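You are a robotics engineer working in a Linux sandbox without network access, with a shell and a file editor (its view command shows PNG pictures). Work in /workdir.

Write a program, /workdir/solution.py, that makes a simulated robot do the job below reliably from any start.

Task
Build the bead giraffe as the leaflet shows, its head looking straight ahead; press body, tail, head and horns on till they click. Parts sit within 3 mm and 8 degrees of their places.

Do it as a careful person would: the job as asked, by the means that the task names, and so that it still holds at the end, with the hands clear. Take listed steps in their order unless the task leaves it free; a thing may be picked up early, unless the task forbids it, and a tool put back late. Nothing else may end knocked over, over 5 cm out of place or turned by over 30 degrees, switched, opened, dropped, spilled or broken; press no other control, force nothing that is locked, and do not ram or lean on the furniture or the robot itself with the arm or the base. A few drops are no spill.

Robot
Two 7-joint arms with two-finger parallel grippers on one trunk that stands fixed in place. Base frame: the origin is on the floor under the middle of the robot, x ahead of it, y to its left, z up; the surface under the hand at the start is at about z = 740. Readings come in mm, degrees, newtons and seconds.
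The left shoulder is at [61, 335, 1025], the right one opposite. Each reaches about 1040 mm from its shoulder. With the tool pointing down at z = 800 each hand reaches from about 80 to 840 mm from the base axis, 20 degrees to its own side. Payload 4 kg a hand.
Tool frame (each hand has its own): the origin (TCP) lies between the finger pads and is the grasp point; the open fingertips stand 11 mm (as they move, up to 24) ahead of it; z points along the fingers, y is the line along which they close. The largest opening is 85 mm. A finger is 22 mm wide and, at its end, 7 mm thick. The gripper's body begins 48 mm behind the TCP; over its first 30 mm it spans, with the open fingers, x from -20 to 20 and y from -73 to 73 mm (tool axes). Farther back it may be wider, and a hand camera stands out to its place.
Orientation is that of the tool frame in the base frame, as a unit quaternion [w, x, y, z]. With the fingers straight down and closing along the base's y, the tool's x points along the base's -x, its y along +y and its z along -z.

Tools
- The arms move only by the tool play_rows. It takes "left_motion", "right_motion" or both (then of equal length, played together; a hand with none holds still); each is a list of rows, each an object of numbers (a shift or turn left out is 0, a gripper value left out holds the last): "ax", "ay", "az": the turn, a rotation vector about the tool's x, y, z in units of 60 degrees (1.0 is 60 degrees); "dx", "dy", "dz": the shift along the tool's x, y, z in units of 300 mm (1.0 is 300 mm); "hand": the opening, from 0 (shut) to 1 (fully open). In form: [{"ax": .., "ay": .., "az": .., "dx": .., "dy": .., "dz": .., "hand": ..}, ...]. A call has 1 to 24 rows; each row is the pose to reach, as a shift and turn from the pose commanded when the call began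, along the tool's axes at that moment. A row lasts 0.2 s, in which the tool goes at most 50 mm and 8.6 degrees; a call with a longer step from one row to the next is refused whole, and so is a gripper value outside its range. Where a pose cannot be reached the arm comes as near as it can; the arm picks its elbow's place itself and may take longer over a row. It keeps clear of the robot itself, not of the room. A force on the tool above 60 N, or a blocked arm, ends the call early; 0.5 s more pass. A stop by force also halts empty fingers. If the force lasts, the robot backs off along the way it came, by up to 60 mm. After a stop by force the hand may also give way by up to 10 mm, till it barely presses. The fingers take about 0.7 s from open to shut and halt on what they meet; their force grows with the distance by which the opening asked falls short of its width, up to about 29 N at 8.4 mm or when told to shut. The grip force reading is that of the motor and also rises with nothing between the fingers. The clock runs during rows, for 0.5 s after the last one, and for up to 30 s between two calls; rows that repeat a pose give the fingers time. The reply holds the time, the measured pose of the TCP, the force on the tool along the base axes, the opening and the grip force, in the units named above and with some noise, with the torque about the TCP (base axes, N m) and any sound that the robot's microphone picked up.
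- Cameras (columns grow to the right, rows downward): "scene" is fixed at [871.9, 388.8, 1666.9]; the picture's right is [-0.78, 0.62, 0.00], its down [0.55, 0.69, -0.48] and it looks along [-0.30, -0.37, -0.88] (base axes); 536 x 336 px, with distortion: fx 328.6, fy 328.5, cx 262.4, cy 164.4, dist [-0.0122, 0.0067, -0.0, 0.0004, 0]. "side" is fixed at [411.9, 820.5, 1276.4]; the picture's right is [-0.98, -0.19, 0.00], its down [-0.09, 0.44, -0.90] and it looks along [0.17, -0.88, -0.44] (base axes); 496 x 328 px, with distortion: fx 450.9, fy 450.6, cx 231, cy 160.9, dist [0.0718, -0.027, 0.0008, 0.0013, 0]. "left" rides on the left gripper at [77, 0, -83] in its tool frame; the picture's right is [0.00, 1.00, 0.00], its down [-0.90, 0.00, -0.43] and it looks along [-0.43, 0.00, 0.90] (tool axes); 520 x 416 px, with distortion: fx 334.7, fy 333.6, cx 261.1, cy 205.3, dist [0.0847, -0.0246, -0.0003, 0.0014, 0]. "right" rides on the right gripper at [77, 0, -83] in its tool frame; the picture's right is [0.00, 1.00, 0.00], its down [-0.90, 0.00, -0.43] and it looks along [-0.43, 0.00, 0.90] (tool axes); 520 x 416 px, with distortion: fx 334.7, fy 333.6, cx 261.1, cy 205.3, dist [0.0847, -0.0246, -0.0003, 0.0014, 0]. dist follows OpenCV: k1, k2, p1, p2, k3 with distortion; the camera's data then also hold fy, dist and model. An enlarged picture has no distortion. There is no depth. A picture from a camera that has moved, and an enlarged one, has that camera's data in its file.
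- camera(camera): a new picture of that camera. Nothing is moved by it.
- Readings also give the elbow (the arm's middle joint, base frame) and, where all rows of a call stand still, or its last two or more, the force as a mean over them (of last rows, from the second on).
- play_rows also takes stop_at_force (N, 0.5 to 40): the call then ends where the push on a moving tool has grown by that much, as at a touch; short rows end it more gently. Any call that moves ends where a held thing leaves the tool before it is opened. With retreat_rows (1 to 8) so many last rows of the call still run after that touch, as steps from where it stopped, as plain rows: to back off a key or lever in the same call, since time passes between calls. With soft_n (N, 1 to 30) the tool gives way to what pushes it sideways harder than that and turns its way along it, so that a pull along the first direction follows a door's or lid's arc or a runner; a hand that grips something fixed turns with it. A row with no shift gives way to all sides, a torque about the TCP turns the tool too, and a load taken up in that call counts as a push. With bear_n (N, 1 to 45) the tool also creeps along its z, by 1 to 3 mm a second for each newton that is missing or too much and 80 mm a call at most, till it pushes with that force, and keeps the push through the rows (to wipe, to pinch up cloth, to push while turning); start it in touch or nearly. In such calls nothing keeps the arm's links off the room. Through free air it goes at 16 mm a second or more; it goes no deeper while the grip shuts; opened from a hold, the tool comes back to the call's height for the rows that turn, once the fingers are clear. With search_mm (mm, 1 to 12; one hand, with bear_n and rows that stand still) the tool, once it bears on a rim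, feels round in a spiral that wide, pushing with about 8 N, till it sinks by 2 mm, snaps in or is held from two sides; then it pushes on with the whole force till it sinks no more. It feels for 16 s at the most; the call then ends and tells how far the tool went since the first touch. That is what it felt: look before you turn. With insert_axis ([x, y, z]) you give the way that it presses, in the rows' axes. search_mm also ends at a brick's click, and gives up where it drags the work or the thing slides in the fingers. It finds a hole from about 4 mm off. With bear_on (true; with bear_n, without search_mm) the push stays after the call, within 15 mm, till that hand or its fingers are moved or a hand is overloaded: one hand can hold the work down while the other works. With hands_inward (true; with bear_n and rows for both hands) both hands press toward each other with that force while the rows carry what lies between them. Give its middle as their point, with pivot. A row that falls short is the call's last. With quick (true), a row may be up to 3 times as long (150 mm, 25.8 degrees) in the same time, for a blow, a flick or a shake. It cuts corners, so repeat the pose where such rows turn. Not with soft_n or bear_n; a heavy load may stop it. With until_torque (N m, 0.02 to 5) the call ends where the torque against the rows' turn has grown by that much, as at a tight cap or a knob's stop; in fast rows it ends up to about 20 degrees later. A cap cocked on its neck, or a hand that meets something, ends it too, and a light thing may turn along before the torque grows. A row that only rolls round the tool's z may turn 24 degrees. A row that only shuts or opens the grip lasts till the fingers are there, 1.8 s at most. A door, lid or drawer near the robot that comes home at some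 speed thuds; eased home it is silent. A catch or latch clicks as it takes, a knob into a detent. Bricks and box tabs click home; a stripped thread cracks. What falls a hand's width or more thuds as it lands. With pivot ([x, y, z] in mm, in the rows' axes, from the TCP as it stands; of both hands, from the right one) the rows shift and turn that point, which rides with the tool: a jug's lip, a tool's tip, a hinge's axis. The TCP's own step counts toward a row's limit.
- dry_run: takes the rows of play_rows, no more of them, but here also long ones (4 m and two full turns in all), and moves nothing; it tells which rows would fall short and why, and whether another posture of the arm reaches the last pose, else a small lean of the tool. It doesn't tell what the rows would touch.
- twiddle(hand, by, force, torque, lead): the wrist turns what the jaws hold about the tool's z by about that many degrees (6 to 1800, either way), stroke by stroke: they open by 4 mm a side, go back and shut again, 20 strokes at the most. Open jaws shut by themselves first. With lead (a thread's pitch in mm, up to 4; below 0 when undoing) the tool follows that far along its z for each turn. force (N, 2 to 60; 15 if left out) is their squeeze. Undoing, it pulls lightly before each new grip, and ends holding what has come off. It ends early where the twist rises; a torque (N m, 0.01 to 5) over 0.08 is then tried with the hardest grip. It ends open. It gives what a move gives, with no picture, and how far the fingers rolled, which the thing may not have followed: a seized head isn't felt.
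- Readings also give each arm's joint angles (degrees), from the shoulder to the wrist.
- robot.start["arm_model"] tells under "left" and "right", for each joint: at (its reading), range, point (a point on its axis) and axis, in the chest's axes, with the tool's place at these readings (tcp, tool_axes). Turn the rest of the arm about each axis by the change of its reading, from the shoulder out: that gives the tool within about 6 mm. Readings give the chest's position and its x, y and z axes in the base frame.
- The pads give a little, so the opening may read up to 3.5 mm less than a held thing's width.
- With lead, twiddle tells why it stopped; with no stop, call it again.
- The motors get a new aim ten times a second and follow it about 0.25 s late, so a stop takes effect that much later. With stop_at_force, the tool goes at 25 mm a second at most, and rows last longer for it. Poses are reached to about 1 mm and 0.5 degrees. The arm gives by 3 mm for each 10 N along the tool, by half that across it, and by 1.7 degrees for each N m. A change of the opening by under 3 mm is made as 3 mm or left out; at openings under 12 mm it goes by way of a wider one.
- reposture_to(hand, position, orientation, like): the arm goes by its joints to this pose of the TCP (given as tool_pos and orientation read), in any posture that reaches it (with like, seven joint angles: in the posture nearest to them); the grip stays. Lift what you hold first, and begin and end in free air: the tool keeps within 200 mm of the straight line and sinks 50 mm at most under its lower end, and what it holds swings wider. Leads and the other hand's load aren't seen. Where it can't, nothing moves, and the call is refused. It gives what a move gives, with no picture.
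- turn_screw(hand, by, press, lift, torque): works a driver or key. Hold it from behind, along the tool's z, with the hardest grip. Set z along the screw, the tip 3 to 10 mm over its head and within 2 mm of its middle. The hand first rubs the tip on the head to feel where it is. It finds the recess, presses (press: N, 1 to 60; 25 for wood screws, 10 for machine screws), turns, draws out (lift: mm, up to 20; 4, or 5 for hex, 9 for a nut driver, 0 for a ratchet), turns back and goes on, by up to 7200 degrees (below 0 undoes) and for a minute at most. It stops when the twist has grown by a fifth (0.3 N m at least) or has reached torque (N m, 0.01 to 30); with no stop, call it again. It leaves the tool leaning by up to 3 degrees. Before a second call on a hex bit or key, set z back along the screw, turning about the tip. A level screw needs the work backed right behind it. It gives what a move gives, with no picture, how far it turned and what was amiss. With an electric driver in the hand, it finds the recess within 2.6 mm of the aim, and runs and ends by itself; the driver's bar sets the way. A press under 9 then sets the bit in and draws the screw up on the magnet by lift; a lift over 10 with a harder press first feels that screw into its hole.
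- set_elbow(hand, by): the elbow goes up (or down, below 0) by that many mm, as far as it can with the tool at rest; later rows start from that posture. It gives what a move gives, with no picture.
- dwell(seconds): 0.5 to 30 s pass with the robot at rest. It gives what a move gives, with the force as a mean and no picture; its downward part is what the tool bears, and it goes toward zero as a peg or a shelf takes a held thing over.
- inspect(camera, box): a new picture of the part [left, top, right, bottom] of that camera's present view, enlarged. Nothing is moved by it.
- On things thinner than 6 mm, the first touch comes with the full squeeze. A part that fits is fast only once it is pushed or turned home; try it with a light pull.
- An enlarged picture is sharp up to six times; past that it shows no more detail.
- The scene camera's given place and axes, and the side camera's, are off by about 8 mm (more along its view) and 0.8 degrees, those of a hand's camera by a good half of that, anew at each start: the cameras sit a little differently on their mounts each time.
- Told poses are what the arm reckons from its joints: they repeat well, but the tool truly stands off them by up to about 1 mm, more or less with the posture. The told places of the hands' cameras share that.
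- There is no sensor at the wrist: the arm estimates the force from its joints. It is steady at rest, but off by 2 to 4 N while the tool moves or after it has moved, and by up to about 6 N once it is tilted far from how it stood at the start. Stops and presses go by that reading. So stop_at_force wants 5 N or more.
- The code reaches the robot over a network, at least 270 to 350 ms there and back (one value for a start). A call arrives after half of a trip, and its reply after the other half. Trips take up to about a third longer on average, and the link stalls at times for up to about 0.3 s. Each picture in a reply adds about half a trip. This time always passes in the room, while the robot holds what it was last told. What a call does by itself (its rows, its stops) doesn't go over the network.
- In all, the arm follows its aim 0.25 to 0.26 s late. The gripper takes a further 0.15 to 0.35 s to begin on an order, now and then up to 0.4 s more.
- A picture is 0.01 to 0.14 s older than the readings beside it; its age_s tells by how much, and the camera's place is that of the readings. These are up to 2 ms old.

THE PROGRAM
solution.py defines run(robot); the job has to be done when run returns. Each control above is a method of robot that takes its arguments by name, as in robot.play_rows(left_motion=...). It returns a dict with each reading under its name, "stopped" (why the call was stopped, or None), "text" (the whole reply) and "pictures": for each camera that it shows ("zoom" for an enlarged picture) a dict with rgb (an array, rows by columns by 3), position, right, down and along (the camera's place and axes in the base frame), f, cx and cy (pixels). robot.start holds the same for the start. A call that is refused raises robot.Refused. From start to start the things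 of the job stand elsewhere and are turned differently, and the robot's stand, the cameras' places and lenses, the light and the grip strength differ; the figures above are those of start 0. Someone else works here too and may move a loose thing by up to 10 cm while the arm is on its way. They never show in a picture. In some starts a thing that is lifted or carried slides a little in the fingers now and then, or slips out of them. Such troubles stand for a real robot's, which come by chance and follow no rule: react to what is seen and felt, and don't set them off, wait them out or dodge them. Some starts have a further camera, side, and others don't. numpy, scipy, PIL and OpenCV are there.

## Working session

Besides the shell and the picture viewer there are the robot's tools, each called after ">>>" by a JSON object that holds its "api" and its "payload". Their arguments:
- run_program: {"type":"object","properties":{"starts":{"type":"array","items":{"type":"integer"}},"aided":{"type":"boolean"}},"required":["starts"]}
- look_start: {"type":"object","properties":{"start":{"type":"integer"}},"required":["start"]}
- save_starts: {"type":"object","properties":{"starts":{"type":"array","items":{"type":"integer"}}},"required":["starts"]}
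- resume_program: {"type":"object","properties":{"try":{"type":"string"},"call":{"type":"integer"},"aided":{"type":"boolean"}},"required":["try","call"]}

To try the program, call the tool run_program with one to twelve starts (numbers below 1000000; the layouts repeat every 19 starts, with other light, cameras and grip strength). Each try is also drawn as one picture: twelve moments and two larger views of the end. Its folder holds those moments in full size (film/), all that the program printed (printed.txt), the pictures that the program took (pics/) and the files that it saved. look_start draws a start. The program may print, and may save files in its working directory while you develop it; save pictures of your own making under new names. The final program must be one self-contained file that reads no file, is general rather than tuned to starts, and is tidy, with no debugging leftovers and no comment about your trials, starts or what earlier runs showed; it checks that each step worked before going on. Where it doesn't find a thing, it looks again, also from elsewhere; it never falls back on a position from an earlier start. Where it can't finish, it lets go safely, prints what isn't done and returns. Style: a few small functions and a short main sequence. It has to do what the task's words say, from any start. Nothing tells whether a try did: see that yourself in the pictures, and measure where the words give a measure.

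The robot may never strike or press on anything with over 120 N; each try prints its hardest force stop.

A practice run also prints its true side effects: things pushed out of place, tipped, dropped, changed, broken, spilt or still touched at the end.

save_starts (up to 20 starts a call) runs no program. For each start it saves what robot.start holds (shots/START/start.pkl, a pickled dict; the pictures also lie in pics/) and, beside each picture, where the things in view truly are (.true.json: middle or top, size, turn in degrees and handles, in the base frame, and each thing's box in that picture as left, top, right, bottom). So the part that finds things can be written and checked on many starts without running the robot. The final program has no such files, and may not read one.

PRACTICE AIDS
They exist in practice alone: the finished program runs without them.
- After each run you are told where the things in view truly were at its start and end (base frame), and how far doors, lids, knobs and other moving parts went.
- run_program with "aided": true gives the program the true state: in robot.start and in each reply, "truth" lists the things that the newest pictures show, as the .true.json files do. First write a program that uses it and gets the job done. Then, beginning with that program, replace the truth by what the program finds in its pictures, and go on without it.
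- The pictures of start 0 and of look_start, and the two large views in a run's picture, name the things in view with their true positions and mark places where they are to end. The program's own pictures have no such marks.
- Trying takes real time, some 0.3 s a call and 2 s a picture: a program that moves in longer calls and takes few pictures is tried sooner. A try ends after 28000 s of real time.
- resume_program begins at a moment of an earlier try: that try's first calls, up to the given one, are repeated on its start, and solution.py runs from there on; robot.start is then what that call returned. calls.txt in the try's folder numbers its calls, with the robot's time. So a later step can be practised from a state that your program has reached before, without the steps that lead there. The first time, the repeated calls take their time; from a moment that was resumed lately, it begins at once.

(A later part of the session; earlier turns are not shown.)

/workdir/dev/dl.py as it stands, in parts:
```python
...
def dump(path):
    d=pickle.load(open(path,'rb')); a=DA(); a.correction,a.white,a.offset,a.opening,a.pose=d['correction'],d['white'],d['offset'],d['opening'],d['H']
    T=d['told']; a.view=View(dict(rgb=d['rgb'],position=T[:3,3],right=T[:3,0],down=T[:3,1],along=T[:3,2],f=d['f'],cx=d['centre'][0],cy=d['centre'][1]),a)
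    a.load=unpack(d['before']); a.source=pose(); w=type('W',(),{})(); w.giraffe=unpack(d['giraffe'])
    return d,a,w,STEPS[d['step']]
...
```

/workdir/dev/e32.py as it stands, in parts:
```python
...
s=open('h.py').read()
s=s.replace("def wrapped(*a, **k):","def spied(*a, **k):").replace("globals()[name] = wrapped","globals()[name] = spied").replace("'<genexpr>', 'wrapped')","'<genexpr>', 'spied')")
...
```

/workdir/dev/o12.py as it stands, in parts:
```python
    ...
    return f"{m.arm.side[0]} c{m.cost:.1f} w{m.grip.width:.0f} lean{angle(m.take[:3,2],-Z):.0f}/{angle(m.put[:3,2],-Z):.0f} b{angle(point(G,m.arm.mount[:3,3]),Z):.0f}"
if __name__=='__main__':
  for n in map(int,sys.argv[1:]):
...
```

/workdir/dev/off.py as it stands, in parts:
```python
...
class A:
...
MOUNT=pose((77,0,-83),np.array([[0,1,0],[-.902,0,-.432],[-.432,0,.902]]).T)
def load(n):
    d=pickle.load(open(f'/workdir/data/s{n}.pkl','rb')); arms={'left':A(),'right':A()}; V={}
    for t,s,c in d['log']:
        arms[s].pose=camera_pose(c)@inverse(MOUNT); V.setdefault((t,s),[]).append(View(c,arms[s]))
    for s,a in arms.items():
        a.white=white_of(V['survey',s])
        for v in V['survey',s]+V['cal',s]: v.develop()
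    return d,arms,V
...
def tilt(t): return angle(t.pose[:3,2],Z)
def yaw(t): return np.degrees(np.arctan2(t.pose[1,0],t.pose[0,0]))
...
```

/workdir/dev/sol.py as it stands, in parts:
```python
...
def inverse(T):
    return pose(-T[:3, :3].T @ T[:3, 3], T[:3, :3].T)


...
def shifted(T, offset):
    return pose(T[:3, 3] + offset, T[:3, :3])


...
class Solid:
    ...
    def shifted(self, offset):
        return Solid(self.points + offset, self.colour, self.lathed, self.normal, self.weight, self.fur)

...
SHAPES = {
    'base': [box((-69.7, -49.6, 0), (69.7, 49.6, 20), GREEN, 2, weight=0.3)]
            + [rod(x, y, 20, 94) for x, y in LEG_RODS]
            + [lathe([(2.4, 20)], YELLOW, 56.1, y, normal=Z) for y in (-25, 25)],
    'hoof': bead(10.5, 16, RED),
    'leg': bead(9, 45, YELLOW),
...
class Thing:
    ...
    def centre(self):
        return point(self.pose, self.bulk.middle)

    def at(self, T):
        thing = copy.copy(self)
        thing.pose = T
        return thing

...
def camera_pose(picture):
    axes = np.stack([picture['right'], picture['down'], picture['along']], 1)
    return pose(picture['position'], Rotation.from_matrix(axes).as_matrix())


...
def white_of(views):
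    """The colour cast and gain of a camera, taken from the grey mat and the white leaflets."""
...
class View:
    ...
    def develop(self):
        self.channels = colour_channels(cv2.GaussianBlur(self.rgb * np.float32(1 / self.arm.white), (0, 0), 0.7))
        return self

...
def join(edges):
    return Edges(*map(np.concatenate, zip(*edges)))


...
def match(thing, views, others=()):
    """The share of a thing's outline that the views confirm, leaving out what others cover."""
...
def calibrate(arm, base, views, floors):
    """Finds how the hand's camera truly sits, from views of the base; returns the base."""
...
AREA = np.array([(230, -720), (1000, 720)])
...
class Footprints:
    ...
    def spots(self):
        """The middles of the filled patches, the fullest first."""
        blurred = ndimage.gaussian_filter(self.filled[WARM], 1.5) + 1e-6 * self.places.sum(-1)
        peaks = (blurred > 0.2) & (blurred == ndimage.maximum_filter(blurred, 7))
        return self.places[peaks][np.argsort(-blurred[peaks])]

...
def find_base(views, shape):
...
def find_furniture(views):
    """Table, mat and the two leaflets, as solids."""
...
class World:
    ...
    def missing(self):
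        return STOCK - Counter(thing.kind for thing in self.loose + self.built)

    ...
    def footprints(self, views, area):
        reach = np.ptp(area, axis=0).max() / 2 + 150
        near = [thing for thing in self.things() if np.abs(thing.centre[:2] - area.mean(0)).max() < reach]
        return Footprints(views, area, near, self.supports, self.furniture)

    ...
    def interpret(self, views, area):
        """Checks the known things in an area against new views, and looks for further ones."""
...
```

>>> {"api": "run_program", "payload": {"starts": [61,62,63,64,67,68]}}

```text
start 61: the program ran to its end; ended at 2660 s after 1422 calls; force stops 0; side effects: none; picture: runs/046_start61/film.png
truly, at the start (base frame, mm): giraffe base middle [462.0, 98.0, 791.0], turned 36.0 degrees; hoof bead middle [576.0, 35.0, 754.0], turned -68.0 degrees; leg bead middle [782.0, 84.0, 768.0], turned -101.0 degrees; hoof bead middle [476.0, 270.0, 748.0], turned 53.0 degrees; leg bead middle [799.0, 310.0, 768.0], turned 42.0 degrees; hoof bead middle [583.0, 133.0, 754.0], turned 143.0 degrees; leg bead middle [783.0, 268.0, 768.0], turned -64.0 degrees; hoof bead middle [597.0, 341.0, 754.0], turned 176.0 degrees; leg bead middle [633.0, 224.0, 768.0], turned -76.0 degrees; neck bead middle [560.0, 234.0, 754.0], turned 173.0 degrees; neck bead middle [363.0, -43.0, 748.0], turned -12.0 degrees; neck bead middle [501.0, -12.0, 751.0], turned -169.0 degrees; neck bead middle [615.0, 39.0, 754.0], turned -94.0 degrees; neck bead middle [734.0, 257.0, 754.0], turned 167.0 degrees; neck bead middle [672.0, 159.0, 754.0], turned 177.0 degrees; giraffe body middle [764.0, 165.0, 773.0], turned -178.0 degrees
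truly, at the end (base frame, mm): giraffe base middle [423.0, 101.0, 787.0], turned 29.0 degrees; hoof bead middle [461.0, 100.0, 768.0], turned -109.0 degrees; leg bead middle [401.0, 72.0, 798.0], turned 144.0 degrees; hoof bead middle [387.0, 97.0, 768.0], turned -45.0 degrees; leg bead middle [387.0, 97.0, 798.0], turned -67.0 degrees; hoof bead middle [442.0, 134.0, 768.0], turned 178.0 degrees; leg bead middle [461.0, 101.0, 798.0], turned -179.0 degrees; hoof bead middle [401.0, 73.0, 768.0], turned 21.0 degrees; leg bead middle [442.0, 133.0, 798.0], turned -133.0 degrees; neck bead middle [560.0, 234.0, 754.0], turned 173.0 degrees; neck bead middle [363.0, -43.0, 748.0], turned -12.0 degrees; neck bead middle [501.0, -12.0, 751.0], turned -169.0 degrees; neck bead middle [615.0, 39.0, 754.0], turned -94.0 degrees; neck bead middle [734.0, 257.0, 754.0], turned 167.0 degrees; neck bead middle [672.0, 159.0, 754.0], turned 177.0 degrees; giraffe body middle [423.0, 101.0, 894.0], turned 29.0 degrees
Not done: no tail is in sight; Not done: not put on: tail, orange, yellow, orange, yellow, orange, yellow, head, horn, horn

start 62: the program ran to its end; ended at 1899 s after 962 calls; force stops 0; side effects: none; picture: runs/046_start62/film.png
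truly, at the start (base frame, mm): giraffe base middle [414.0, 73.0, 790.0], turned 90.0 degrees; hoof bead middle [523.0, 45.0, 754.0], turned 22.0 degrees; leg bead middle [742.0, -122.0, 768.0], turned -98.0 degrees; hoof bead middle [447.0, -117.0, 748.0], turned 147.0 degrees; leg bead middle [733.0, 42.0, 768.0], turned -11.0 degrees; hoof bead middle [491.0, -218.0, 754.0], turned -108.0 degrees; leg bead middle [715.0, 77.0, 768.0], turned -167.0 degrees; hoof bead middle [500.0, 2.0, 754.0], turned -40.0 degrees; leg bead middle [751.0, 128.0, 768.0], turned -40.0 degrees; neck bead middle [536.0, -179.0, 754.0], turned 53.0 degrees; neck bead middle [416.0, -69.0, 748.0], turned -102.0 degrees; neck bead middle [574.0, 22.0, 754.0], turned -46.0 degrees; neck bead middle [474.0, -64.0, 754.0], turned -30.0 degrees; neck bead middle [669.0, -179.0, 754.0], turned -132.0 degrees; neck bead middle [751.0, -246.0, 754.0], turned -145.0 degrees; giraffe body middle [634.0, -68.0, 773.0], turned -25.0 degrees
truly, at the end (base frame, mm): giraffe base middle [404.0, 81.0, 787.0], turned 91.0 degrees; hoof bead middle [422.0, 114.0, 768.0], turned -34.0 degrees; leg bead middle [418.0, 48.0, 798.0], turned 135.0 degrees; hoof bead middle [390.0, 48.0, 768.0], turned -50.0 degrees; leg bead middle [422.0, 115.0, 798.0], turned -116.0 degrees; hoof bead middle [418.0, 48.0, 768.0], turned -119.0 degrees; leg bead middle [385.0, 114.0, 798.0], turned 140.0 degrees; hoof bead middle [385.0, 114.0, 768.0], turned 55.0 degrees; leg bead middle [390.0, 48.0, 798.0], turned -159.0 degrees; neck bead middle [403.0, 114.0, 898.0], turned -36.0 degrees; neck bead middle [403.0, 114.0, 882.0], turned -105.0 degrees; neck bead middle [403.0, 114.0, 866.0], turned -152.0 degrees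; neck bead middle [404.0, 114.0, 914.0], turned -111.0 degrees; neck bead middle [404.0, 114.0, 930.0], turned -7.0 degrees; neck bead middle [403.0, 114.0, 946.0], turned 128.0 degrees; giraffe body middle [404.0, 81.0, 894.0], turned 91.0 degrees
The giraffe is built.

start 63: the program ran to its end; ended at 1844 s after 906 calls; force stops 0; side effects: none; picture: runs/046_start63/film.png
truly, at the start (base frame, mm): giraffe base middle [635.0, -45.0, 793.0], turned -90.0 degrees; hoof bead middle [534.0, -144.0, 748.0], turned 114.0 degrees; leg bead middle [795.0, -137.0, 768.0], turned -69.0 degrees; hoof bead middle [497.0, -29.0, 748.0], turned 108.0 degrees; leg bead middle [739.0, 94.0, 768.0], turned 121.0 degrees; hoof bead middle [672.0, -178.0, 754.0], turned 85.0 degrees; leg bead middle [859.0, 126.0, 768.0], turned -164.0 degrees; hoof bead middle [545.0, 27.0, 750.0], turned 100.0 degrees; leg bead middle [716.0, 52.0, 768.0], turned -122.0 degrees; neck bead middle [640.0, 53.0, 754.0], turned -84.0 degrees; neck bead middle [427.0, -157.0, 748.0], turned 138.0 degrees; neck bead middle [591.0, -154.0, 754.0], turned 31.0 degrees; neck bead middle [612.0, -229.0, 754.0], turned 113.0 degrees; neck bead middle [753.0, -144.0, 754.0], turned -106.0 degrees; neck bead middle [767.0, -237.0, 754.0], turned 35.0 degrees; giraffe body middle [807.0, -37.0, 773.0], turned 138.0 degrees
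truly, at the end (base frame, mm): giraffe base middle [629.0, -41.0, 793.0], turned -89.0 degrees; hoof bead middle [642.0, -8.0, 774.0], turned -53.0 degrees; leg bead middle [641.0, -7.0, 804.0], turned 174.0 degrees; hoof bead middle [611.0, -75.0, 774.0], turned -100.0 degrees; leg bead middle [610.0, -74.0, 804.0], turned 99.0 degrees; hoof bead middle [648.0, -74.0, 774.0], turned -155.0 degrees; leg bead middle [614.0, -8.0, 804.0], turned 172.0 degrees; hoof bead middle [614.0, -9.0, 774.0], turned 65.0 degrees; leg bead middle [649.0, -73.0, 804.0], turned -167.0 degrees; neck bead middle [630.0, -74.0, 872.0], turned 12.0 degrees; neck bead middle [629.0, -74.0, 920.0], turned 158.0 degrees; neck bead middle [630.0, -74.0, 904.0], turned 27.0 degrees; neck bead middle [629.0, -74.0, 888.0], turned 22.0 degrees; neck bead middle [629.0, -74.0, 936.0], turned -161.0 degrees; neck bead middle [629.0, -74.0, 952.0], turned -22.0 degrees; giraffe body middle [629.0, -41.0, 900.0], turned -88.0 degrees
The giraffe is built.

start 64: the program ran to its end; ended at 1746 s after 895 calls; force stops 0; side effects: none; picture: runs/046_start64/film.png
truly, at the start (base frame, mm): giraffe base middle [585.0, 5.0, 793.0], turned -90.0 degrees; hoof bead middle [563.0, 224.0, 754.0], turned 38.0 degrees; leg bead middle [833.0, 5.0, 748.0], turned 93.0 degrees; hoof bead middle [378.0, 65.0, 748.0], turned -164.0 degrees; leg bead middle [753.0, 107.0, 768.0], turned -64.0 degrees; hoof bead middle [603.0, 203.0, 754.0], turned -86.0 degrees; leg bead middle [664.0, 107.0, 768.0], turned 160.0 degrees; hoof bead middle [531.0, -91.0, 754.0], turned -98.0 degrees; leg bead middle [675.0, 5.0, 768.0], turned 51.0 degrees; neck bead middle [436.0, 10.0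, 748.0], turned 27.0 degrees; neck bead middle [437.0, 59.0, 748.0], turned 115.0 degrees; neck bead middle [553.0, 161.0, 754.0], turned 116.0 degrees; neck bead middle [466.0, -38.0, 748.0], turned -172.0 degrees; neck bead middle [730.0, -123.0, 754.0], turned 111.0 degrees; neck bead middle [791.0, -80.0, 754.0], turned 71.0 degrees; giraffe body middle [749.0, 71.0, 773.0], turned -151.0 degrees
truly, at the end (base frame, mm): giraffe base middle [585.0, 3.0, 793.0], turned -89.0 degrees; hoof bead middle [571.0, 35.0, 774.0], turned -153.0 degrees; leg bead middle [571.0, 35.0, 804.0], turned -97.0 degrees; hoof bead middle [599.0, 36.0, 774.0], turned 177.0 degrees; leg bead middle [599.0, 36.0, 804.0], turned 144.0 degrees; hoof bead middle [567.0, -31.0, 774.0], turned 78.0 degrees; leg bead middle [567.0, -31.0, 804.0], turned 145.0 degrees; hoof bead middle [605.0, -30.0, 774.0], turned -154.0 degrees; leg bead middle [605.0, -29.0, 804.0], turned 128.0 degrees; neck bead middle [586.0, -30.0, 872.0], turned -50.0 degrees; neck bead middle [586.0, -31.0, 920.0], turned 23.0 degrees; neck bead middle [586.0, -30.0, 904.0], turned 7.0 degrees; neck bead middle [586.0, -30.0, 888.0], turned -39.0 degrees; neck bead middle [587.0, -30.0, 936.0], turned 157.0 degrees; neck bead middle [586.0, -30.0, 952.0], turned 173.0 degrees; giraffe body middle [585.0, 3.0, 900.0], turned -89.0 degrees
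The giraffe is built.

start 67: the program ran to its end; ended at 2110 s after 1257 calls; force stops 0; side effects: none; picture: runs/046_start67/film.png
truly, at the start (base frame, mm): giraffe base middle [616.0, 46.0, 793.0], turned 21.0 degrees; hoof bead middle [592.0, 290.0, 754.0], turned 22.0 degrees; leg bead middle [750.0, 10.0, 768.0], turned -154.0 degrees; hoof bead middle [611.0, 202.0, 754.0], turned -86.0 degrees; leg bead middle [687.0, 213.0, 768.0], turned 84.0 degrees; hoof bead middle [491.0, 122.0, 748.0], turned 2.0 degrees; leg bead middle [858.0, 216.0, 768.0], turned -175.0 degrees; hoof bead middle [509.0, 292.0, 748.0], turned -170.0 degrees; leg bead middle [770.0, 266.0, 768.0], turned 112.0 degrees; neck bead middle [504.0, -48.0, 748.0], turned -94.0 degrees; neck bead middle [492.0, -171.0, 748.0], turned 144.0 degrees; neck bead middle [489.0, 18.0, 748.0], turned 13.0 degrees; neck bead middle [656.0, -138.0, 754.0], turned -90.0 degrees; neck bead middle [867.0, 159.0, 751.0], turned -82.0 degrees; neck bead middle [687.0, -87.0, 754.0], turned -58.0 degrees; giraffe body middle [791.0, 124.0, 773.0], turned 78.0 degrees
truly, at the end (base frame, mm): giraffe base middle [614.0, 46.0, 793.0], turned 22.0 degrees; hoof bead middle [579.0, 47.0, 774.0], turned -82.0 degrees; leg bead middle [638.0, 76.0, 804.0], turned 123.0 degrees; hoof bead middle [652.0, 41.0, 774.0], turned -1.0 degrees; leg bead middle [652.0, 41.0, 804.0], turned 89.0 degrees; hoof bead middle [638.0, 76.0, 774.0], turned 159.0 degrees; leg bead middle [589.0, 21.0, 804.0], turned 119.0 degrees; hoof bead middle [589.0, 21.0, 774.0], turned -70.0 degrees; leg bead middle [579.0, 47.0, 804.0], turned 24.0 degrees; neck bead middle [504.0, -48.0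, 748.0], turned -94.0 degrees; neck bead middle [492.0, -171.0, 748.0], turned 144.0 degrees; neck bead middle [489.0, 18.0, 748.0], turned 13.0 degrees; neck bead middle [656.0, -138.0, 754.0], turned -90.0 degrees; neck bead middle [867.0, 159.0, 751.0], turned -82.0 degrees; neck bead middle [687.0, -87.0, 754.0], turned -58.0 degrees; giraffe body middle [614.0, 46.0, 900.0], turned 22.0 degrees
Not done: no tail is in sight; Not done: not put on: tail, orange, yellow, orange, yellow, orange, yellow, head, horn, horn

start 68: the program ran to its end; ended at 1851 s after 916 calls; force stops 0; side effects: none; picture: runs/046_start68/film.png
truly, at the start (base frame, mm): giraffe base middle [487.0, 46.0, 792.0], turned -13.0 degrees; hoof bead middle [493.0, 197.0, 750.0], turned 99.0 degrees; leg bead middle [663.0, 178.0, 768.0], turned 1.0 degrees; hoof bead middle [471.0, -106.0, 748.0], turned 56.0 degrees; leg bead middle [745.0, 229.0, 768.0], turned 164.0 degrees; hoof bead middle [567.0, 217.0, 754.0], turned 48.0 degrees; leg bead middle [761.0, 165.0, 768.0], turned 163.0 degrees; hoof bead middle [617.0, -59.0, 754.0], turned -174.0 degrees; leg bead middle [714.0, 78.0, 768.0], turned -45.0 degrees; neck bead middle [503.0, -226.0, 751.0], turned -61.0 degrees; neck bead middle [363.0, -97.0, 748.0], turned -20.0 degrees; neck bead middle [597.0, -105.0, 754.0], turned -25.0 degrees; neck bead middle [538.0, -118.0, 754.0], turned -83.0 degrees; neck bead middle [654.0, 57.0, 754.0], turned 161.0 degrees; neck bead middle [672.0, 2.0, 754.0], turned -147.0 degrees; giraffe body middle [764.0, 77.0, 773.0], turned -16.0 degrees
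truly, at the end (base frame, mm): giraffe base middle [421.0, 40.0, 787.0], turned -15.0 degrees; hoof bead middle [385.0, 35.0, 768.0], turned 157.0 degrees; leg bead middle [458.0, 50.0, 798.0], turned -82.0 degrees; hoof bead middle [458.0, 50.0, 768.0], turned -112.0 degrees; leg bead middle [392.0, 62.0, 798.0], turned -38.0 degrees; hoof bead middle [393.0, 62.0, 768.0], turned 66.0 degrees; leg bead middle [385.0, 35.0, 798.0], turned 7.0 degrees; hoof bead middle [448.0, 13.0, 768.0], turned 32.0 degrees; leg bead middle [448.0, 13.0, 798.0], turned 156.0 degrees; neck bead middle [453.0, 31.0, 930.0], turned -19.0 degrees; neck bead middle [453.0, 31.0, 882.0], turned 3.0 degrees; neck bead middle [453.0, 31.0, 866.0], turned 160.0 degrees; neck bead middle [453.0, 31.0, 914.0], turned 52.0 degrees; neck bead middle [453.0, 32.0, 898.0], turned -154.0 degrees; neck bead middle [453.0, 31.0, 946.0], turned 60.0 degrees; giraffe body middle [421.0, 40.0, 894.0], turned -15.0 degrees
The giraffe is built.
```

```bash
cd /workdir; ls runs/046_start61 runs/046_start61/film; ls runs/046_start61/pics | wc -l; ls runs/046_start61/pics | head -5; ls runs/046_start61/pics | tail -3
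```

```text
runs/046_start61:
calls.txt
film
film.png
pics
printed.txt
solution.py

runs/046_start61/film:
00_0s.png
01_61s.png
02_112s.png
03_233s.png
04_393s.png
05_610s.png
06_848s.png
07_1045s.png
08_1288s.png
09_1773s.png
10_2186s.png
11_2660s.png
954
000_left.json
000_left.png
000_right.json
000_right.png
000_scene.json
998_zoom.png
999_zoom.json
999_zoom.png
```

View /workdir/runs/046_start61/film.png

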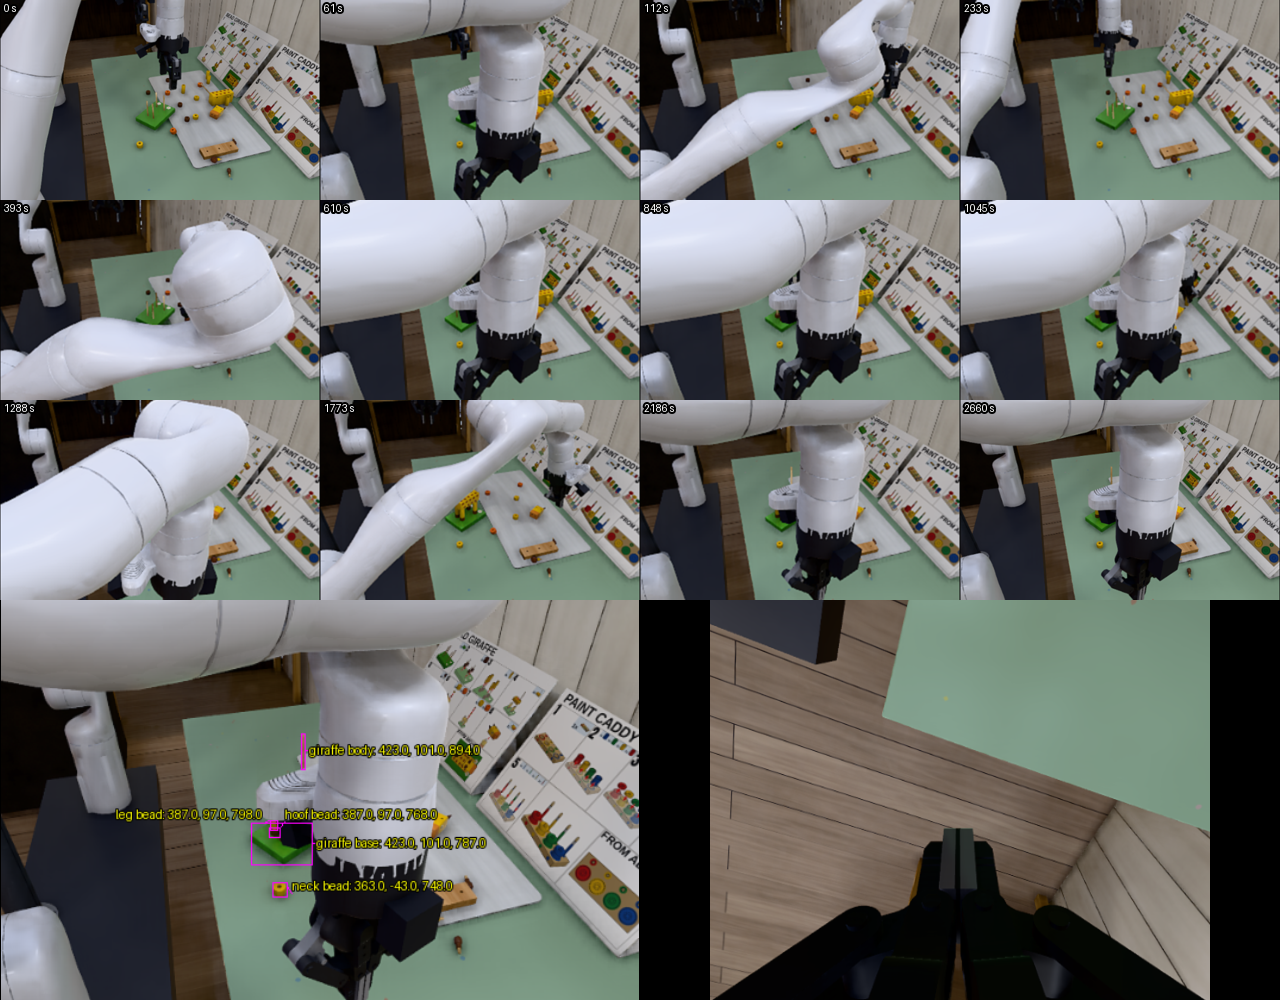

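View /workdir/runs/046_start67/film.png

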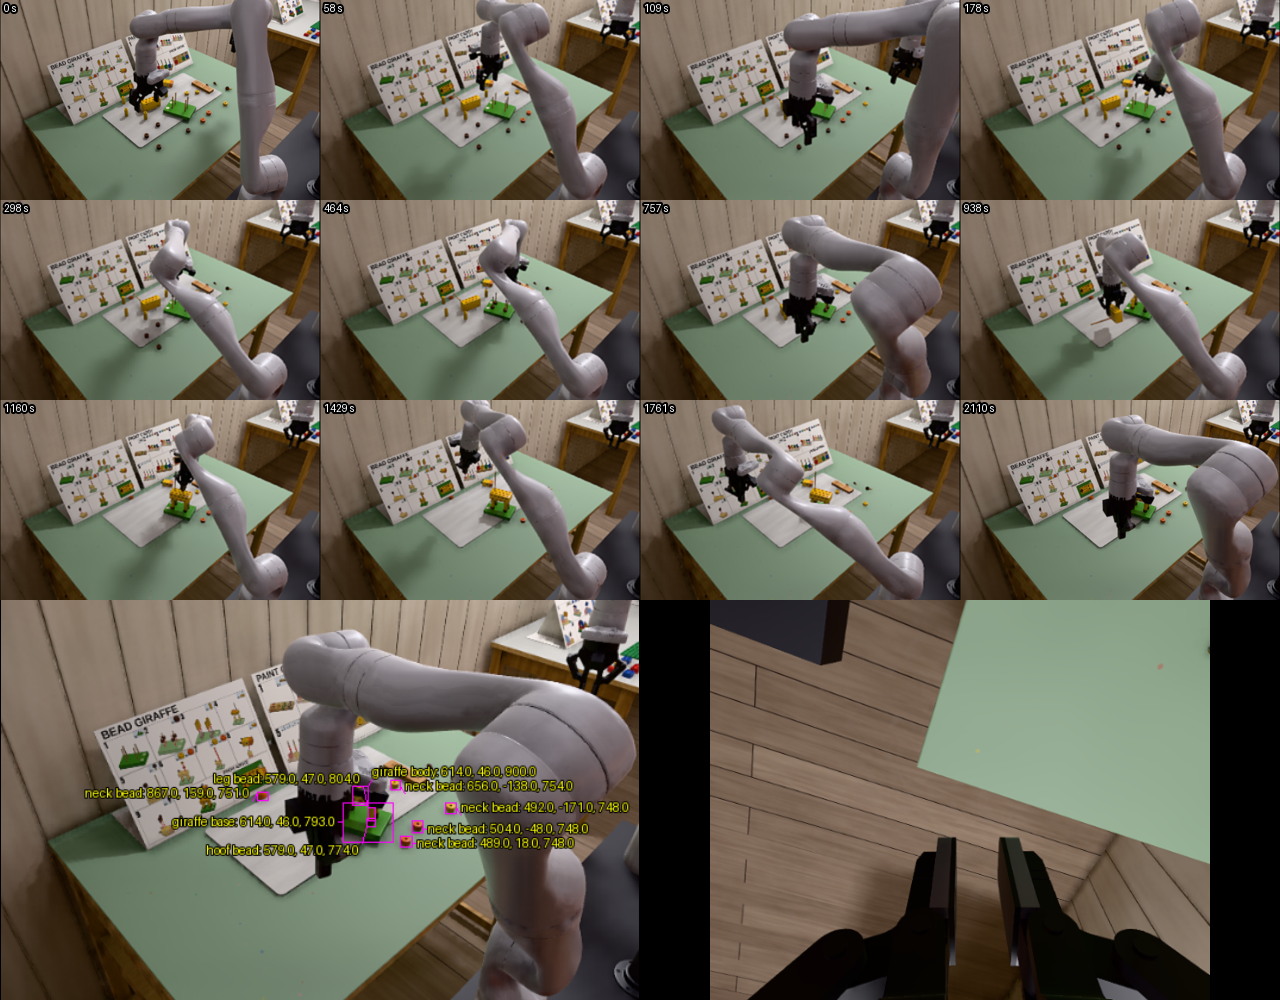

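```bash
cd /workdir; cat runs/046_start61/pics/999_zoom.json; echo; cat dev/m.py dev/mont.py; python3 - <<'EOF'
import json,glob,numpy as np
for run in ('046_start61','046_start67'):
    fs=sorted(glob.glob(f'/workdir/runs/{run}/pics/*_zoom.json'),key=lambda f:int(f.split('/')[-1].split('_')[0]))
    out=[]
    for f in fs:
        d=json.load(open(f)); 
        p=np.array(d['position']); R=np.c_[d['right'],d['down'],d['along']]
        w,h=d.get('width',520),d.get('height',416)
        ray=R@np.array([(w/2-d['cx'])/d['f'],(h/2-d['cy'])/d['f'],1]); q=p+ray*(756-p[2])/ray[2]
        if d['f']>600: out.append(f"{f.split('/')[-1].split('_')[0]}:({q[0]:.0f},{q[1]:.0f})")
    print(run,len(fs),' '.join(out[14:40]),'...',' '.join(out[-60:]))
EOF
```

```text
{"position": [444.6, 446.0, 1082.8], "right": [-0.1738, 0.9848, -0.0021], "down": [0.8887, 0.1577, 0.4306], "along": [0.4244, 0.073, -0.9026], "f": 548.5, "cx": 110.6, "cy": 327.7, "age_s": 0.036}
import sys,glob; sys.path.insert(0,'/workdir/dev')
from mont import *
# usage: m.py out cols gain flip files...
out,cols,gain,flip=sys.argv[1],int(sys.argv[2]),float(sys.argv[3]),int(sys.argv[4])
ims=[]
for f in sys.argv[5:]:
    im=cv2.imread(f)[...,::-1]
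    if flip: im=im[::-1,::-1]
    im=np.clip(im*gain,0,255).astype(np.uint8).copy()
    cv2.putText(im,f.split('/')[-1][:-4],(3,14),0,.5,(0,255,255),1); ims.append(im)
mont(ims,cols,out)
import pickle,sys,numpy as np,cv2
def ld(i): return pickle.load(open(f'/workdir/shots/{i}/start.pkl','rb'))
def mont(ims,cols,name,scale=1):
    h=max(i.shape[0] for i in ims); w=max(i.shape[1] for i in ims)
    rows=(len(ims)+cols-1)//cols
    M=np.zeros((rows*h,cols*w,3),np.uint8)
    for k,i in enumerate(ims):
        M[k//cols*h:k//cols*h+i.shape[0],k%cols*w:k%cols*w+i.shape[1]]=i
    if scale!=1: M=cv2.resize(M,None,fx=scale,fy=scale,interpolation=cv2.INTER_CUBIC if scale>1 else cv2.INTER_AREA)
    cv2.imwrite('/workdir/v/'+name,M[...,::-1])
046_start61 473 197:(613,-232) 200:(615,-230) 204:(616,-228) 208:(620,-229) 212:(584,-185) 216:(587,-182) 220:(588,-180) 223:(592,-181) 228:(659,-145) 231:(662,-142) 236:(663,-141) 239:(667,-142) 244:(600,-151) 247:(602,-148) 251:(603,-147) 254:(607,-148) 259:(690,-130) 262:(692,-127) 266:(693,-126) 269:(697,-127) 277:(738,134) 280:(737,134) 285:(738,135) 288:(736,136) 311:(415,97) 314:(432,96) ... 952:(587,-181) 956:(588,-180) 959:(592,-181) 963:(693,-127) 966:(695,-124) 970:(696,-123) 974:(700,-124) 980:(439,135) 983:(442,115) 987:(402,138) 1099:(613,-233) 1102:(615,-229) 1106:(616,-228) 1109:(620,-230) 1113:(686,-129) 1116:(689,-126) 1120:(690,-125) 1123:(694,-126) 1127:(693,-128) 1130:(695,-125) 1134:(696,-123) 1137:(699,-125) 1141:(597,-188) 1144:(599,-184) 1148:(600,-183) 1152:(604,-185) 1153:(521,-66) 1158:(439,135) 1161:(442,115) 1165:(401,138) 1275:(613,-233) 1278:(615,-230) 1282:(616,-228) 1285:(620,-229) 1289:(585,-185) 1293:(587,-181) 1297:(588,-180) 1300:(592,-181) 1304:(693,-127) 1307:(695,-124) 1311:(696,-123) 1314:(700,-124) 1320:(439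,135) 1323:(442,115) 1327:(401,138) 1437:(612,-233) 1440:(615,-230) 1445:(616,-228) 1448:(619,-230) 1452:(585,-185) 1455:(586,-181) 1459:(588,-180) 1462:(592,-181) 1466:(693,-128) 1469:(695,-124) 1473:(696,-123) 1476:(700,-125) 1482:(438,135) 1485:(442,115) 1489:(401,138)
046_start67 443 193:(494,126) 204:(656,159) 208:(669,109) 216:(659,163) 220:(668,109) 229:(644,79) 234:(610,201) 245:(556,160) 249:(627,75) 258:(650,44) 262:(593,291) 275:(560,186) 279:(587,90) 288:(581,51) 293:(504,292) 306:(572,159) 310:(597,63) 319:(591,25) 329:(749,27) 341:(834,10) 345:(708,59) 353:(669,72) 363:(683,210) 497:(680,216) 506:(514,119) 510:(616,53) ... 169:(606,51) 172:(611,38) 176:(626,48) 179:(627,49) 183:(639,48) 193:(494,126) 204:(656,159) 208:(669,109) 216:(659,163) 220:(668,109) 229:(644,79) 234:(610,201) 245:(556,160) 249:(627,75) 258:(650,44) 262:(593,291) 275:(560,186) 279:(587,90) 288:(581,51) 293:(504,292) 306:(572,159) 310:(597,63) 319:(591,25) 329:(749,27) 341:(834,10) 345:(708,59) 353:(669,72) 363:(683,210) 497:(680,216) 506:(514,119) 510:(616,53) 519:(636,46) 524:(777,268) 538:(546,-108) 542:(585,-11) 550:(581,23) 554:(872,206) 566:(550,-272) 570:(576,-74) 578:(583,-18) 701:(560,69) 711:(484,51) 715:(644,-43) 719:(647,8) 724:(617,-19) 834:(632,110) 838:(644,72) 843:(606,90) 953:(632,110) 957:(645,73) 962:(606,90) 1073:(633,110) 1077:(644,73) 1082:(605,90) 1193:(631,110) 1197:(644,73) 1202:(605,90) 1312:(632,110) 1316:(644,74) 1321:(606,91)
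```

```bash
cd /workdir/runs/046_start61/pics; python3 /workdir/dev/m.py a.png 4 1 0 197_zoom.png 200_zoom.png 204_zoom.png 208_zoom.png 212_zoom.png 216_zoom.png 220_zoom.png 223_zoom.png 228_zoom.png 231_zoom.png 236_zoom.png 239_zoom.png 259_zoom.png 262_zoom.png 266_zoom.png 269_zoom.png; cd /workdir; python3 -c "
import cv2; im=cv2.imread('v/a.png'); cv2.imwrite('v/a.png',cv2.resize(im,None,fx=.65,fy=.65,interpolation=cv2.INTER_AREA))"; cd runs/046_start67/pics; python3 /workdir/dev/m.py b.png 4 1 0 538_zoom.png 542_zoom.png 550_zoom.png 554_zoom.png 566_zoom.png 570_zoom.png 578_zoom.png 701_zoom.png 711_zoom.png 715_zoom.png 719_zoom.png 724_zoom.png; cd /workdir; python3 -c "
import cv2; im=cv2.imread('v/b.png'); cv2.imwrite('v/b.png',cv2.resize(im,None,fx=.65,fy=.65,interpolation=cv2.INTER_AREA))"
```

```text
(no output)
```

View /workdir/v/a.png

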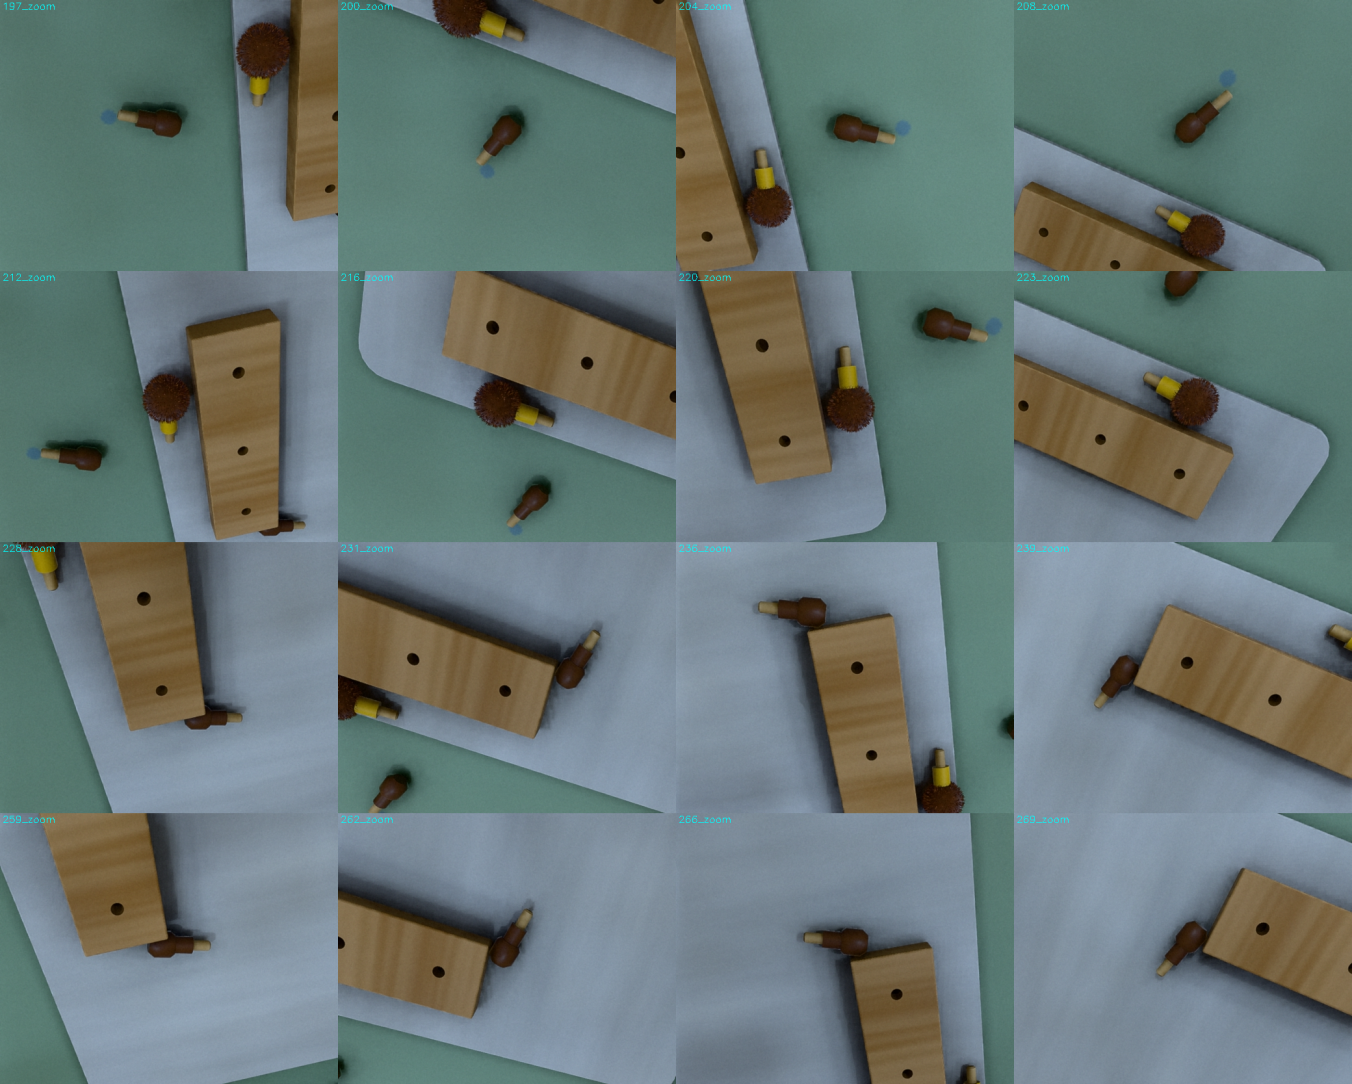

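View /workdir/v/b.png

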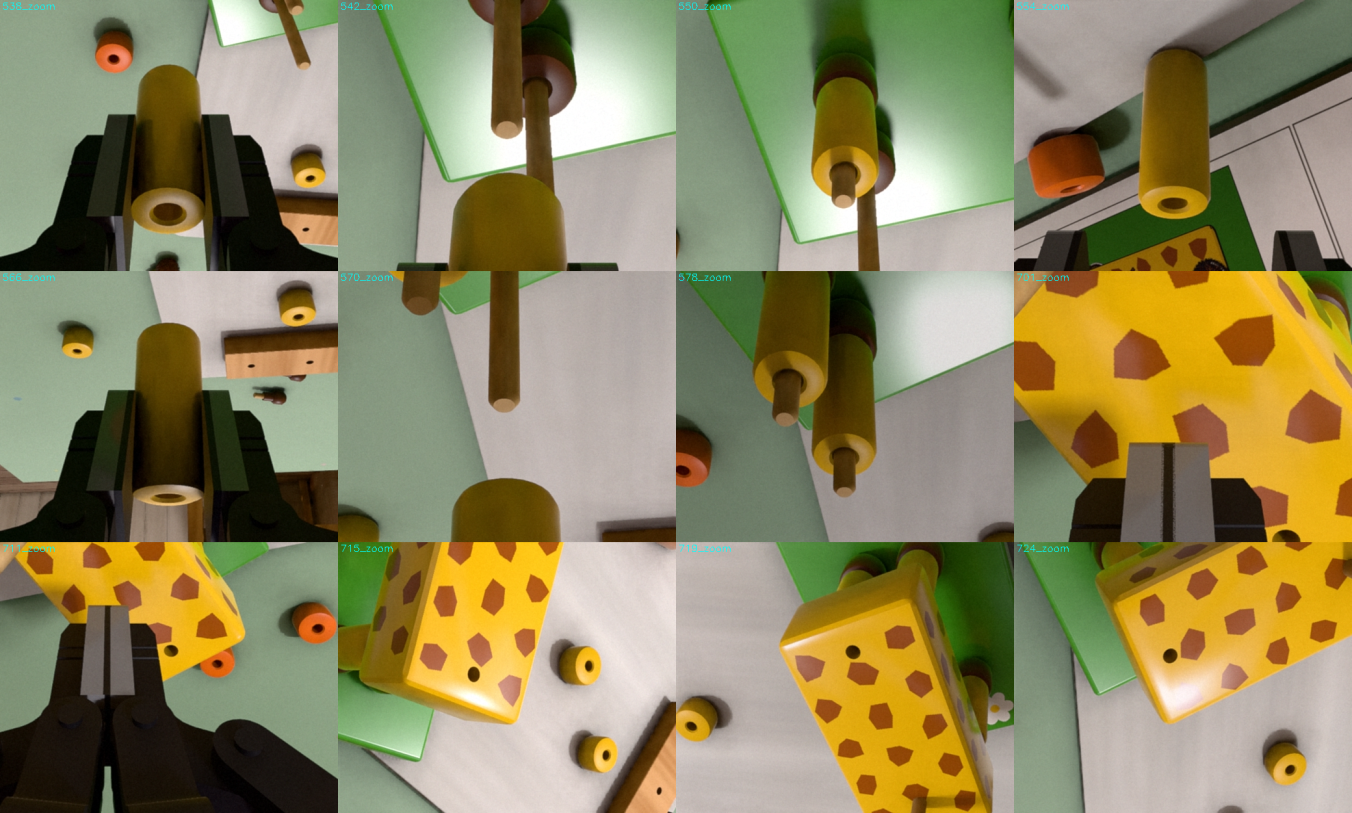

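```bash
cd /workdir/runs/046_start67; sed -n 535,600p calls.txt | tr '\n' ';' | sed 's/ s play_rows/p/g; s/ s dry_run/d/g; s/ s inspect/I/g'; ls pics | grep png | sort -n | awk -F_ '$1>530 && $1<730 {printf $1" "}'
```

```text
535 932.9p;536 933.2d;537 938.0p;538 942.8p;539 944.4p;540 946.6p;541 950.2p;542 951.4p;543 953.2p;544 955.6p;545 956.8d;546 961.6p;547 966.4p;548 970.7 s reposture_to;549 972.5p;550 972.8d;551 978.1p;552 980.9p;553 981.2I;554 983.4p;555 986.2p;556 988.2p;557 990.4p;558 990.7d;559 995.5p;560 998.7p;561 1000.9p;562 1003.9p;563 1005.0p;564 1006.9p;565 1009.2p;566 1009.7d;567 1010.0d;568 1015.6p;569 1021.3p;570 1023.3p;571 1023.6d;572 1028.4p;573 1029.4p;574 1029.7I;575 1031.1p;576 1033.7p;577 1036.2p;578 1038.4p;579 1038.7d;580 1043.6p;581 1044.8p;582 1045.2d;583 1047.6p;584 1047.9I;585 1050.0d;586 1052.4p;587 1052.7I;588 1053.3I;589 1056.4p;590 1058.4p;591 1060.8p;592 1062.8p;593 1063.2d;594 1065.8p;595 1066.1I;596 1068.0d;597 1069.6p;598 1069.9I;599 1070.5I;600 1073.6p;538 541 542 550 554 566 569 570 578 583 606 628 639 642 643 650 653 654 661 664 665 673 676 677 684 687 688 700 701 710 711 715 719 724 729 
```

```bash
cd /workdir/dev; sed -n 30,60p off.py; cat > rp.py <<'EOF'
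"""offline replay of a run's own pictures"""
from off import *
import json, glob, sol
def pic(run,n):
    d=json.load(open(f'/workdir/runs/{run}/pics/{n:03d}_zoom.json')); d['rgb']=cv2.imread(f'/workdir/runs/{run}/pics/{n:03d}_zoom.png')[...,::-1].copy(); return d
def numbers(run): return sorted(int(f.split('/')[-1].split('_')[0]) for f in glob.glob(f'/workdir/runs/{run}/pics/*_zoom.json'))
def view(run,n,arm,opening=85):
    c=pic(run,n); arm.pose=shifted(camera_pose(c)@inverse(MOUNT),arm.offset); arm.opening=opening; v=View(c,arm); v.n=n; return v
def surveys(run):
    """lists of picture numbers of each survey: (left, right)"""
    ns=numbers(run); s=set(ns); out=[]; cur=[]
    info={n:json.load(open(f'/workdir/runs/{run}/pics/{n:03d}_zoom.json')) for n in ns}
    tile=lambda n: n+1 in s and abs(info[n]['f']-info[n+1]['f'])<.2 and abs(info[n]['cx']-info[n+1]['cx']-312)<2
    for n in ns:
        if tile(n): cur+=[n,n+1]
        elif cur and n!=cur[-1]: out.append(cur); cur=[]
    if cur: out.append(cur)
    return [([n for n in c if info[n]['position'][1]>0],[n for n in c if info[n]['position'][1]<0]) for c in out]
def replay(run):
    path=f'/workdir/data/r_{run}.pkl'
    arms=[A(),A()]; L,R=surveys(run)[0]; views=[]
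    for arm,ns in zip(arms,(L,R)):
        own=[view(run,n,arm) for n in ns]; arm.white=white_of(own); views+=[v.develop() for v in own]
    w=World.__new__(World); w.arms=arms; w.built=[]; w.loose=[]; w.fixed={'base'}
    if os.path.exists(path):
        w.furniture,w.giraffe,cs=pickle.load(open(path,'rb'))
        for a,c in zip(arms,cs): a.correction,a.offset=c
        return w,views
    rest=[n for n in numbers(run) if n>R[-1]][:14]
    base,furniture,places=find_base(views,SHAPES['base']),find_furniture(views),[]
    ys=[pic(run,n)['position'][1] for n in rest]
    for arm,ns in zip(arms,(rest[:7],rest[7:])):
        close=[view(run,n,arm) for n in ns]
        base=calibrate(arm,base,close,furniture[1:2]); places.append(base.centre); print('cal',ns,round(match(base,close),2))
    for arm,place in zip(arms,places): arm.offset=np.mean(places,0)-place
    w.furniture,w.giraffe=find_furniture(views),base.at(shifted(base.pose,arm.offset))
    pickle.dump((w.furniture,w.giraffe,[(a.correction,a.offset) for a in arms]),open(path,'wb'))
    return w,views
def show(t): return f'{t.kind}{t.centre.round()} y{yaw(t):.0f} t{tilt(t):.0f} s{t.score:.2f}'
if __name__=='__main__':
    run=sys.argv[1]; w,views=replay(run); print([a.white for a in w.arms])
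    _rec=sol.recognise
    def rec(g,v,o,s):
        t=_rec(g,v,o,s); print('  rec',Counter(x.kind for x in g).most_common(),t and show(t)); return t
    sol.recognise=rec
    w.interpret(views,AREA)
    print(w.missing()); print([s.round() for s in w.footprints(views,AREA).spots()])
EOF
python3 rp.py 046_start61 > /tmp/a.txt 2>&1 & python3 rp.py 046_start67 > /tmp/b.txt 2>&1; wait; cat /tmp/a.txt /tmp/b.txt | sed "s/[(']//g" | cut -c1-170
```

```text
    for s,c in pickle.load(open(f'/workdir/data/c{n}.pkl','rb')).items(): arms[s].correction,arms[s].offset=c
    w=World.__new__(World); w.built=[]; w.loose=[]; w.furniture=find_furniture(S)
    T=[t for t in d['start']['truth'] if 'base' in t['name']][0]
    w.giraffe=settle(fit(Thing('base',pose(np.array(T['centre'])-47*Z,turn(T['yaw']*Z))),V['cal','right'],(4,4,*FINE)),w.furniture[1:2])
    return d,arms,V,S,w
def check(n,d,w):
    nb=0; left=list(w.loose); out=[]; errs=[]
    for t in d['start']['truth']:
        k=t['name'].split()[0 if 'bead' in t['name'] else 1]
        if k=='base': continue
        if k=='neck': k=['orange','yellow'][nb%2]; nb+=1
        c=lambda x: point(x.pose,[0,0,72.5]) if x.kind=='body' and tilt(x)<10 else x.centre
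        if k=='body': m=[x for x in left if x.kind==k]
        else: m=[x for x in left if x.kind==k and np.linalg.norm(x.centre-t['centre'])<6]
        if not m: out.append(f"MISSING {k} {t['centre']} {t['tilt']}"); continue
        x=m[0]; left.remove(x); ti=tilt(x); ti=min(ti,180-ti)
        if k!='body': errs.append(np.linalg.norm(x.centre-t['centre']))
        if abs(ti-min(t['tilt'],180-t["tilt"]))>12 or x.score<.5: out.append(f"{k} tilt {ti:.0f}/{t['tilt']} s{x.score:.2f}")
    print(n,'err max %.1f mean %.1f'%(max(errs),np.mean(errs)),out,'|',' '.join(f"{x.kind}({x.score:.2f},{tilt(x):.0f})"+('' if x.kind in('head','horn','tail','block') else str(x.centre.round())) for x in left))
def beads(d):
    nb=0
    for t in d['start']['truth']:
        k=t['name'].split()[0]
        if k=='neck': k=['orange','yellow'][nb%2]; nb+=1
        if k in BEADS: th=Thing(k,pose()); yield th.at(pose(t['centre']-th.bulk.middle)),t['tilt']
def crops(views,place,things,size=90,out=200,count=7,gain=1.4):
    ims=[]; place=np.array(place,float)
    for v in best_views(views,place,count):
        p,q=v.project(place); k=out/(size*v.f/q[2])
        M=np.array([[k,0,out/2-k*p[0]],[0,k,out/2-k*p[1]]])
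        im=cv2.warpAffine(np.clip(v.rgb*gain/v.arm.white,0,255).astype(np.uint8),M,(out,out),flags=cv2.INTER_CUBIC)
Traceback most recent call last):
  File "/workdir/dev/rp.py", line 41, in <module>
    run=sys.argv[1]; w,views=replayrun); print[a.white for a in w.arms])
                             ~~~~~~^^^^^
  File "/workdir/dev/rp.py", line 21, in replay
    arms=[A),A)]; L,R=surveysrun)[0]; views=[]
                        ~~~~~~~~~~~~^^^
IndexError: list index out of range
Traceback most recent call last):
  File "/workdir/dev/rp.py", line 41, in <module>
    run=sys.argv[1]; w,views=replayrun); print[a.white for a in w.arms])
                             ~~~~~~^^^^^
  File "/workdir/dev/rp.py", line 21, in replay
    arms=[A),A)]; L,R=surveysrun)[0]; views=[]
                        ~~~~~~~~~~~~^^^
IndexError: list index out of range
```

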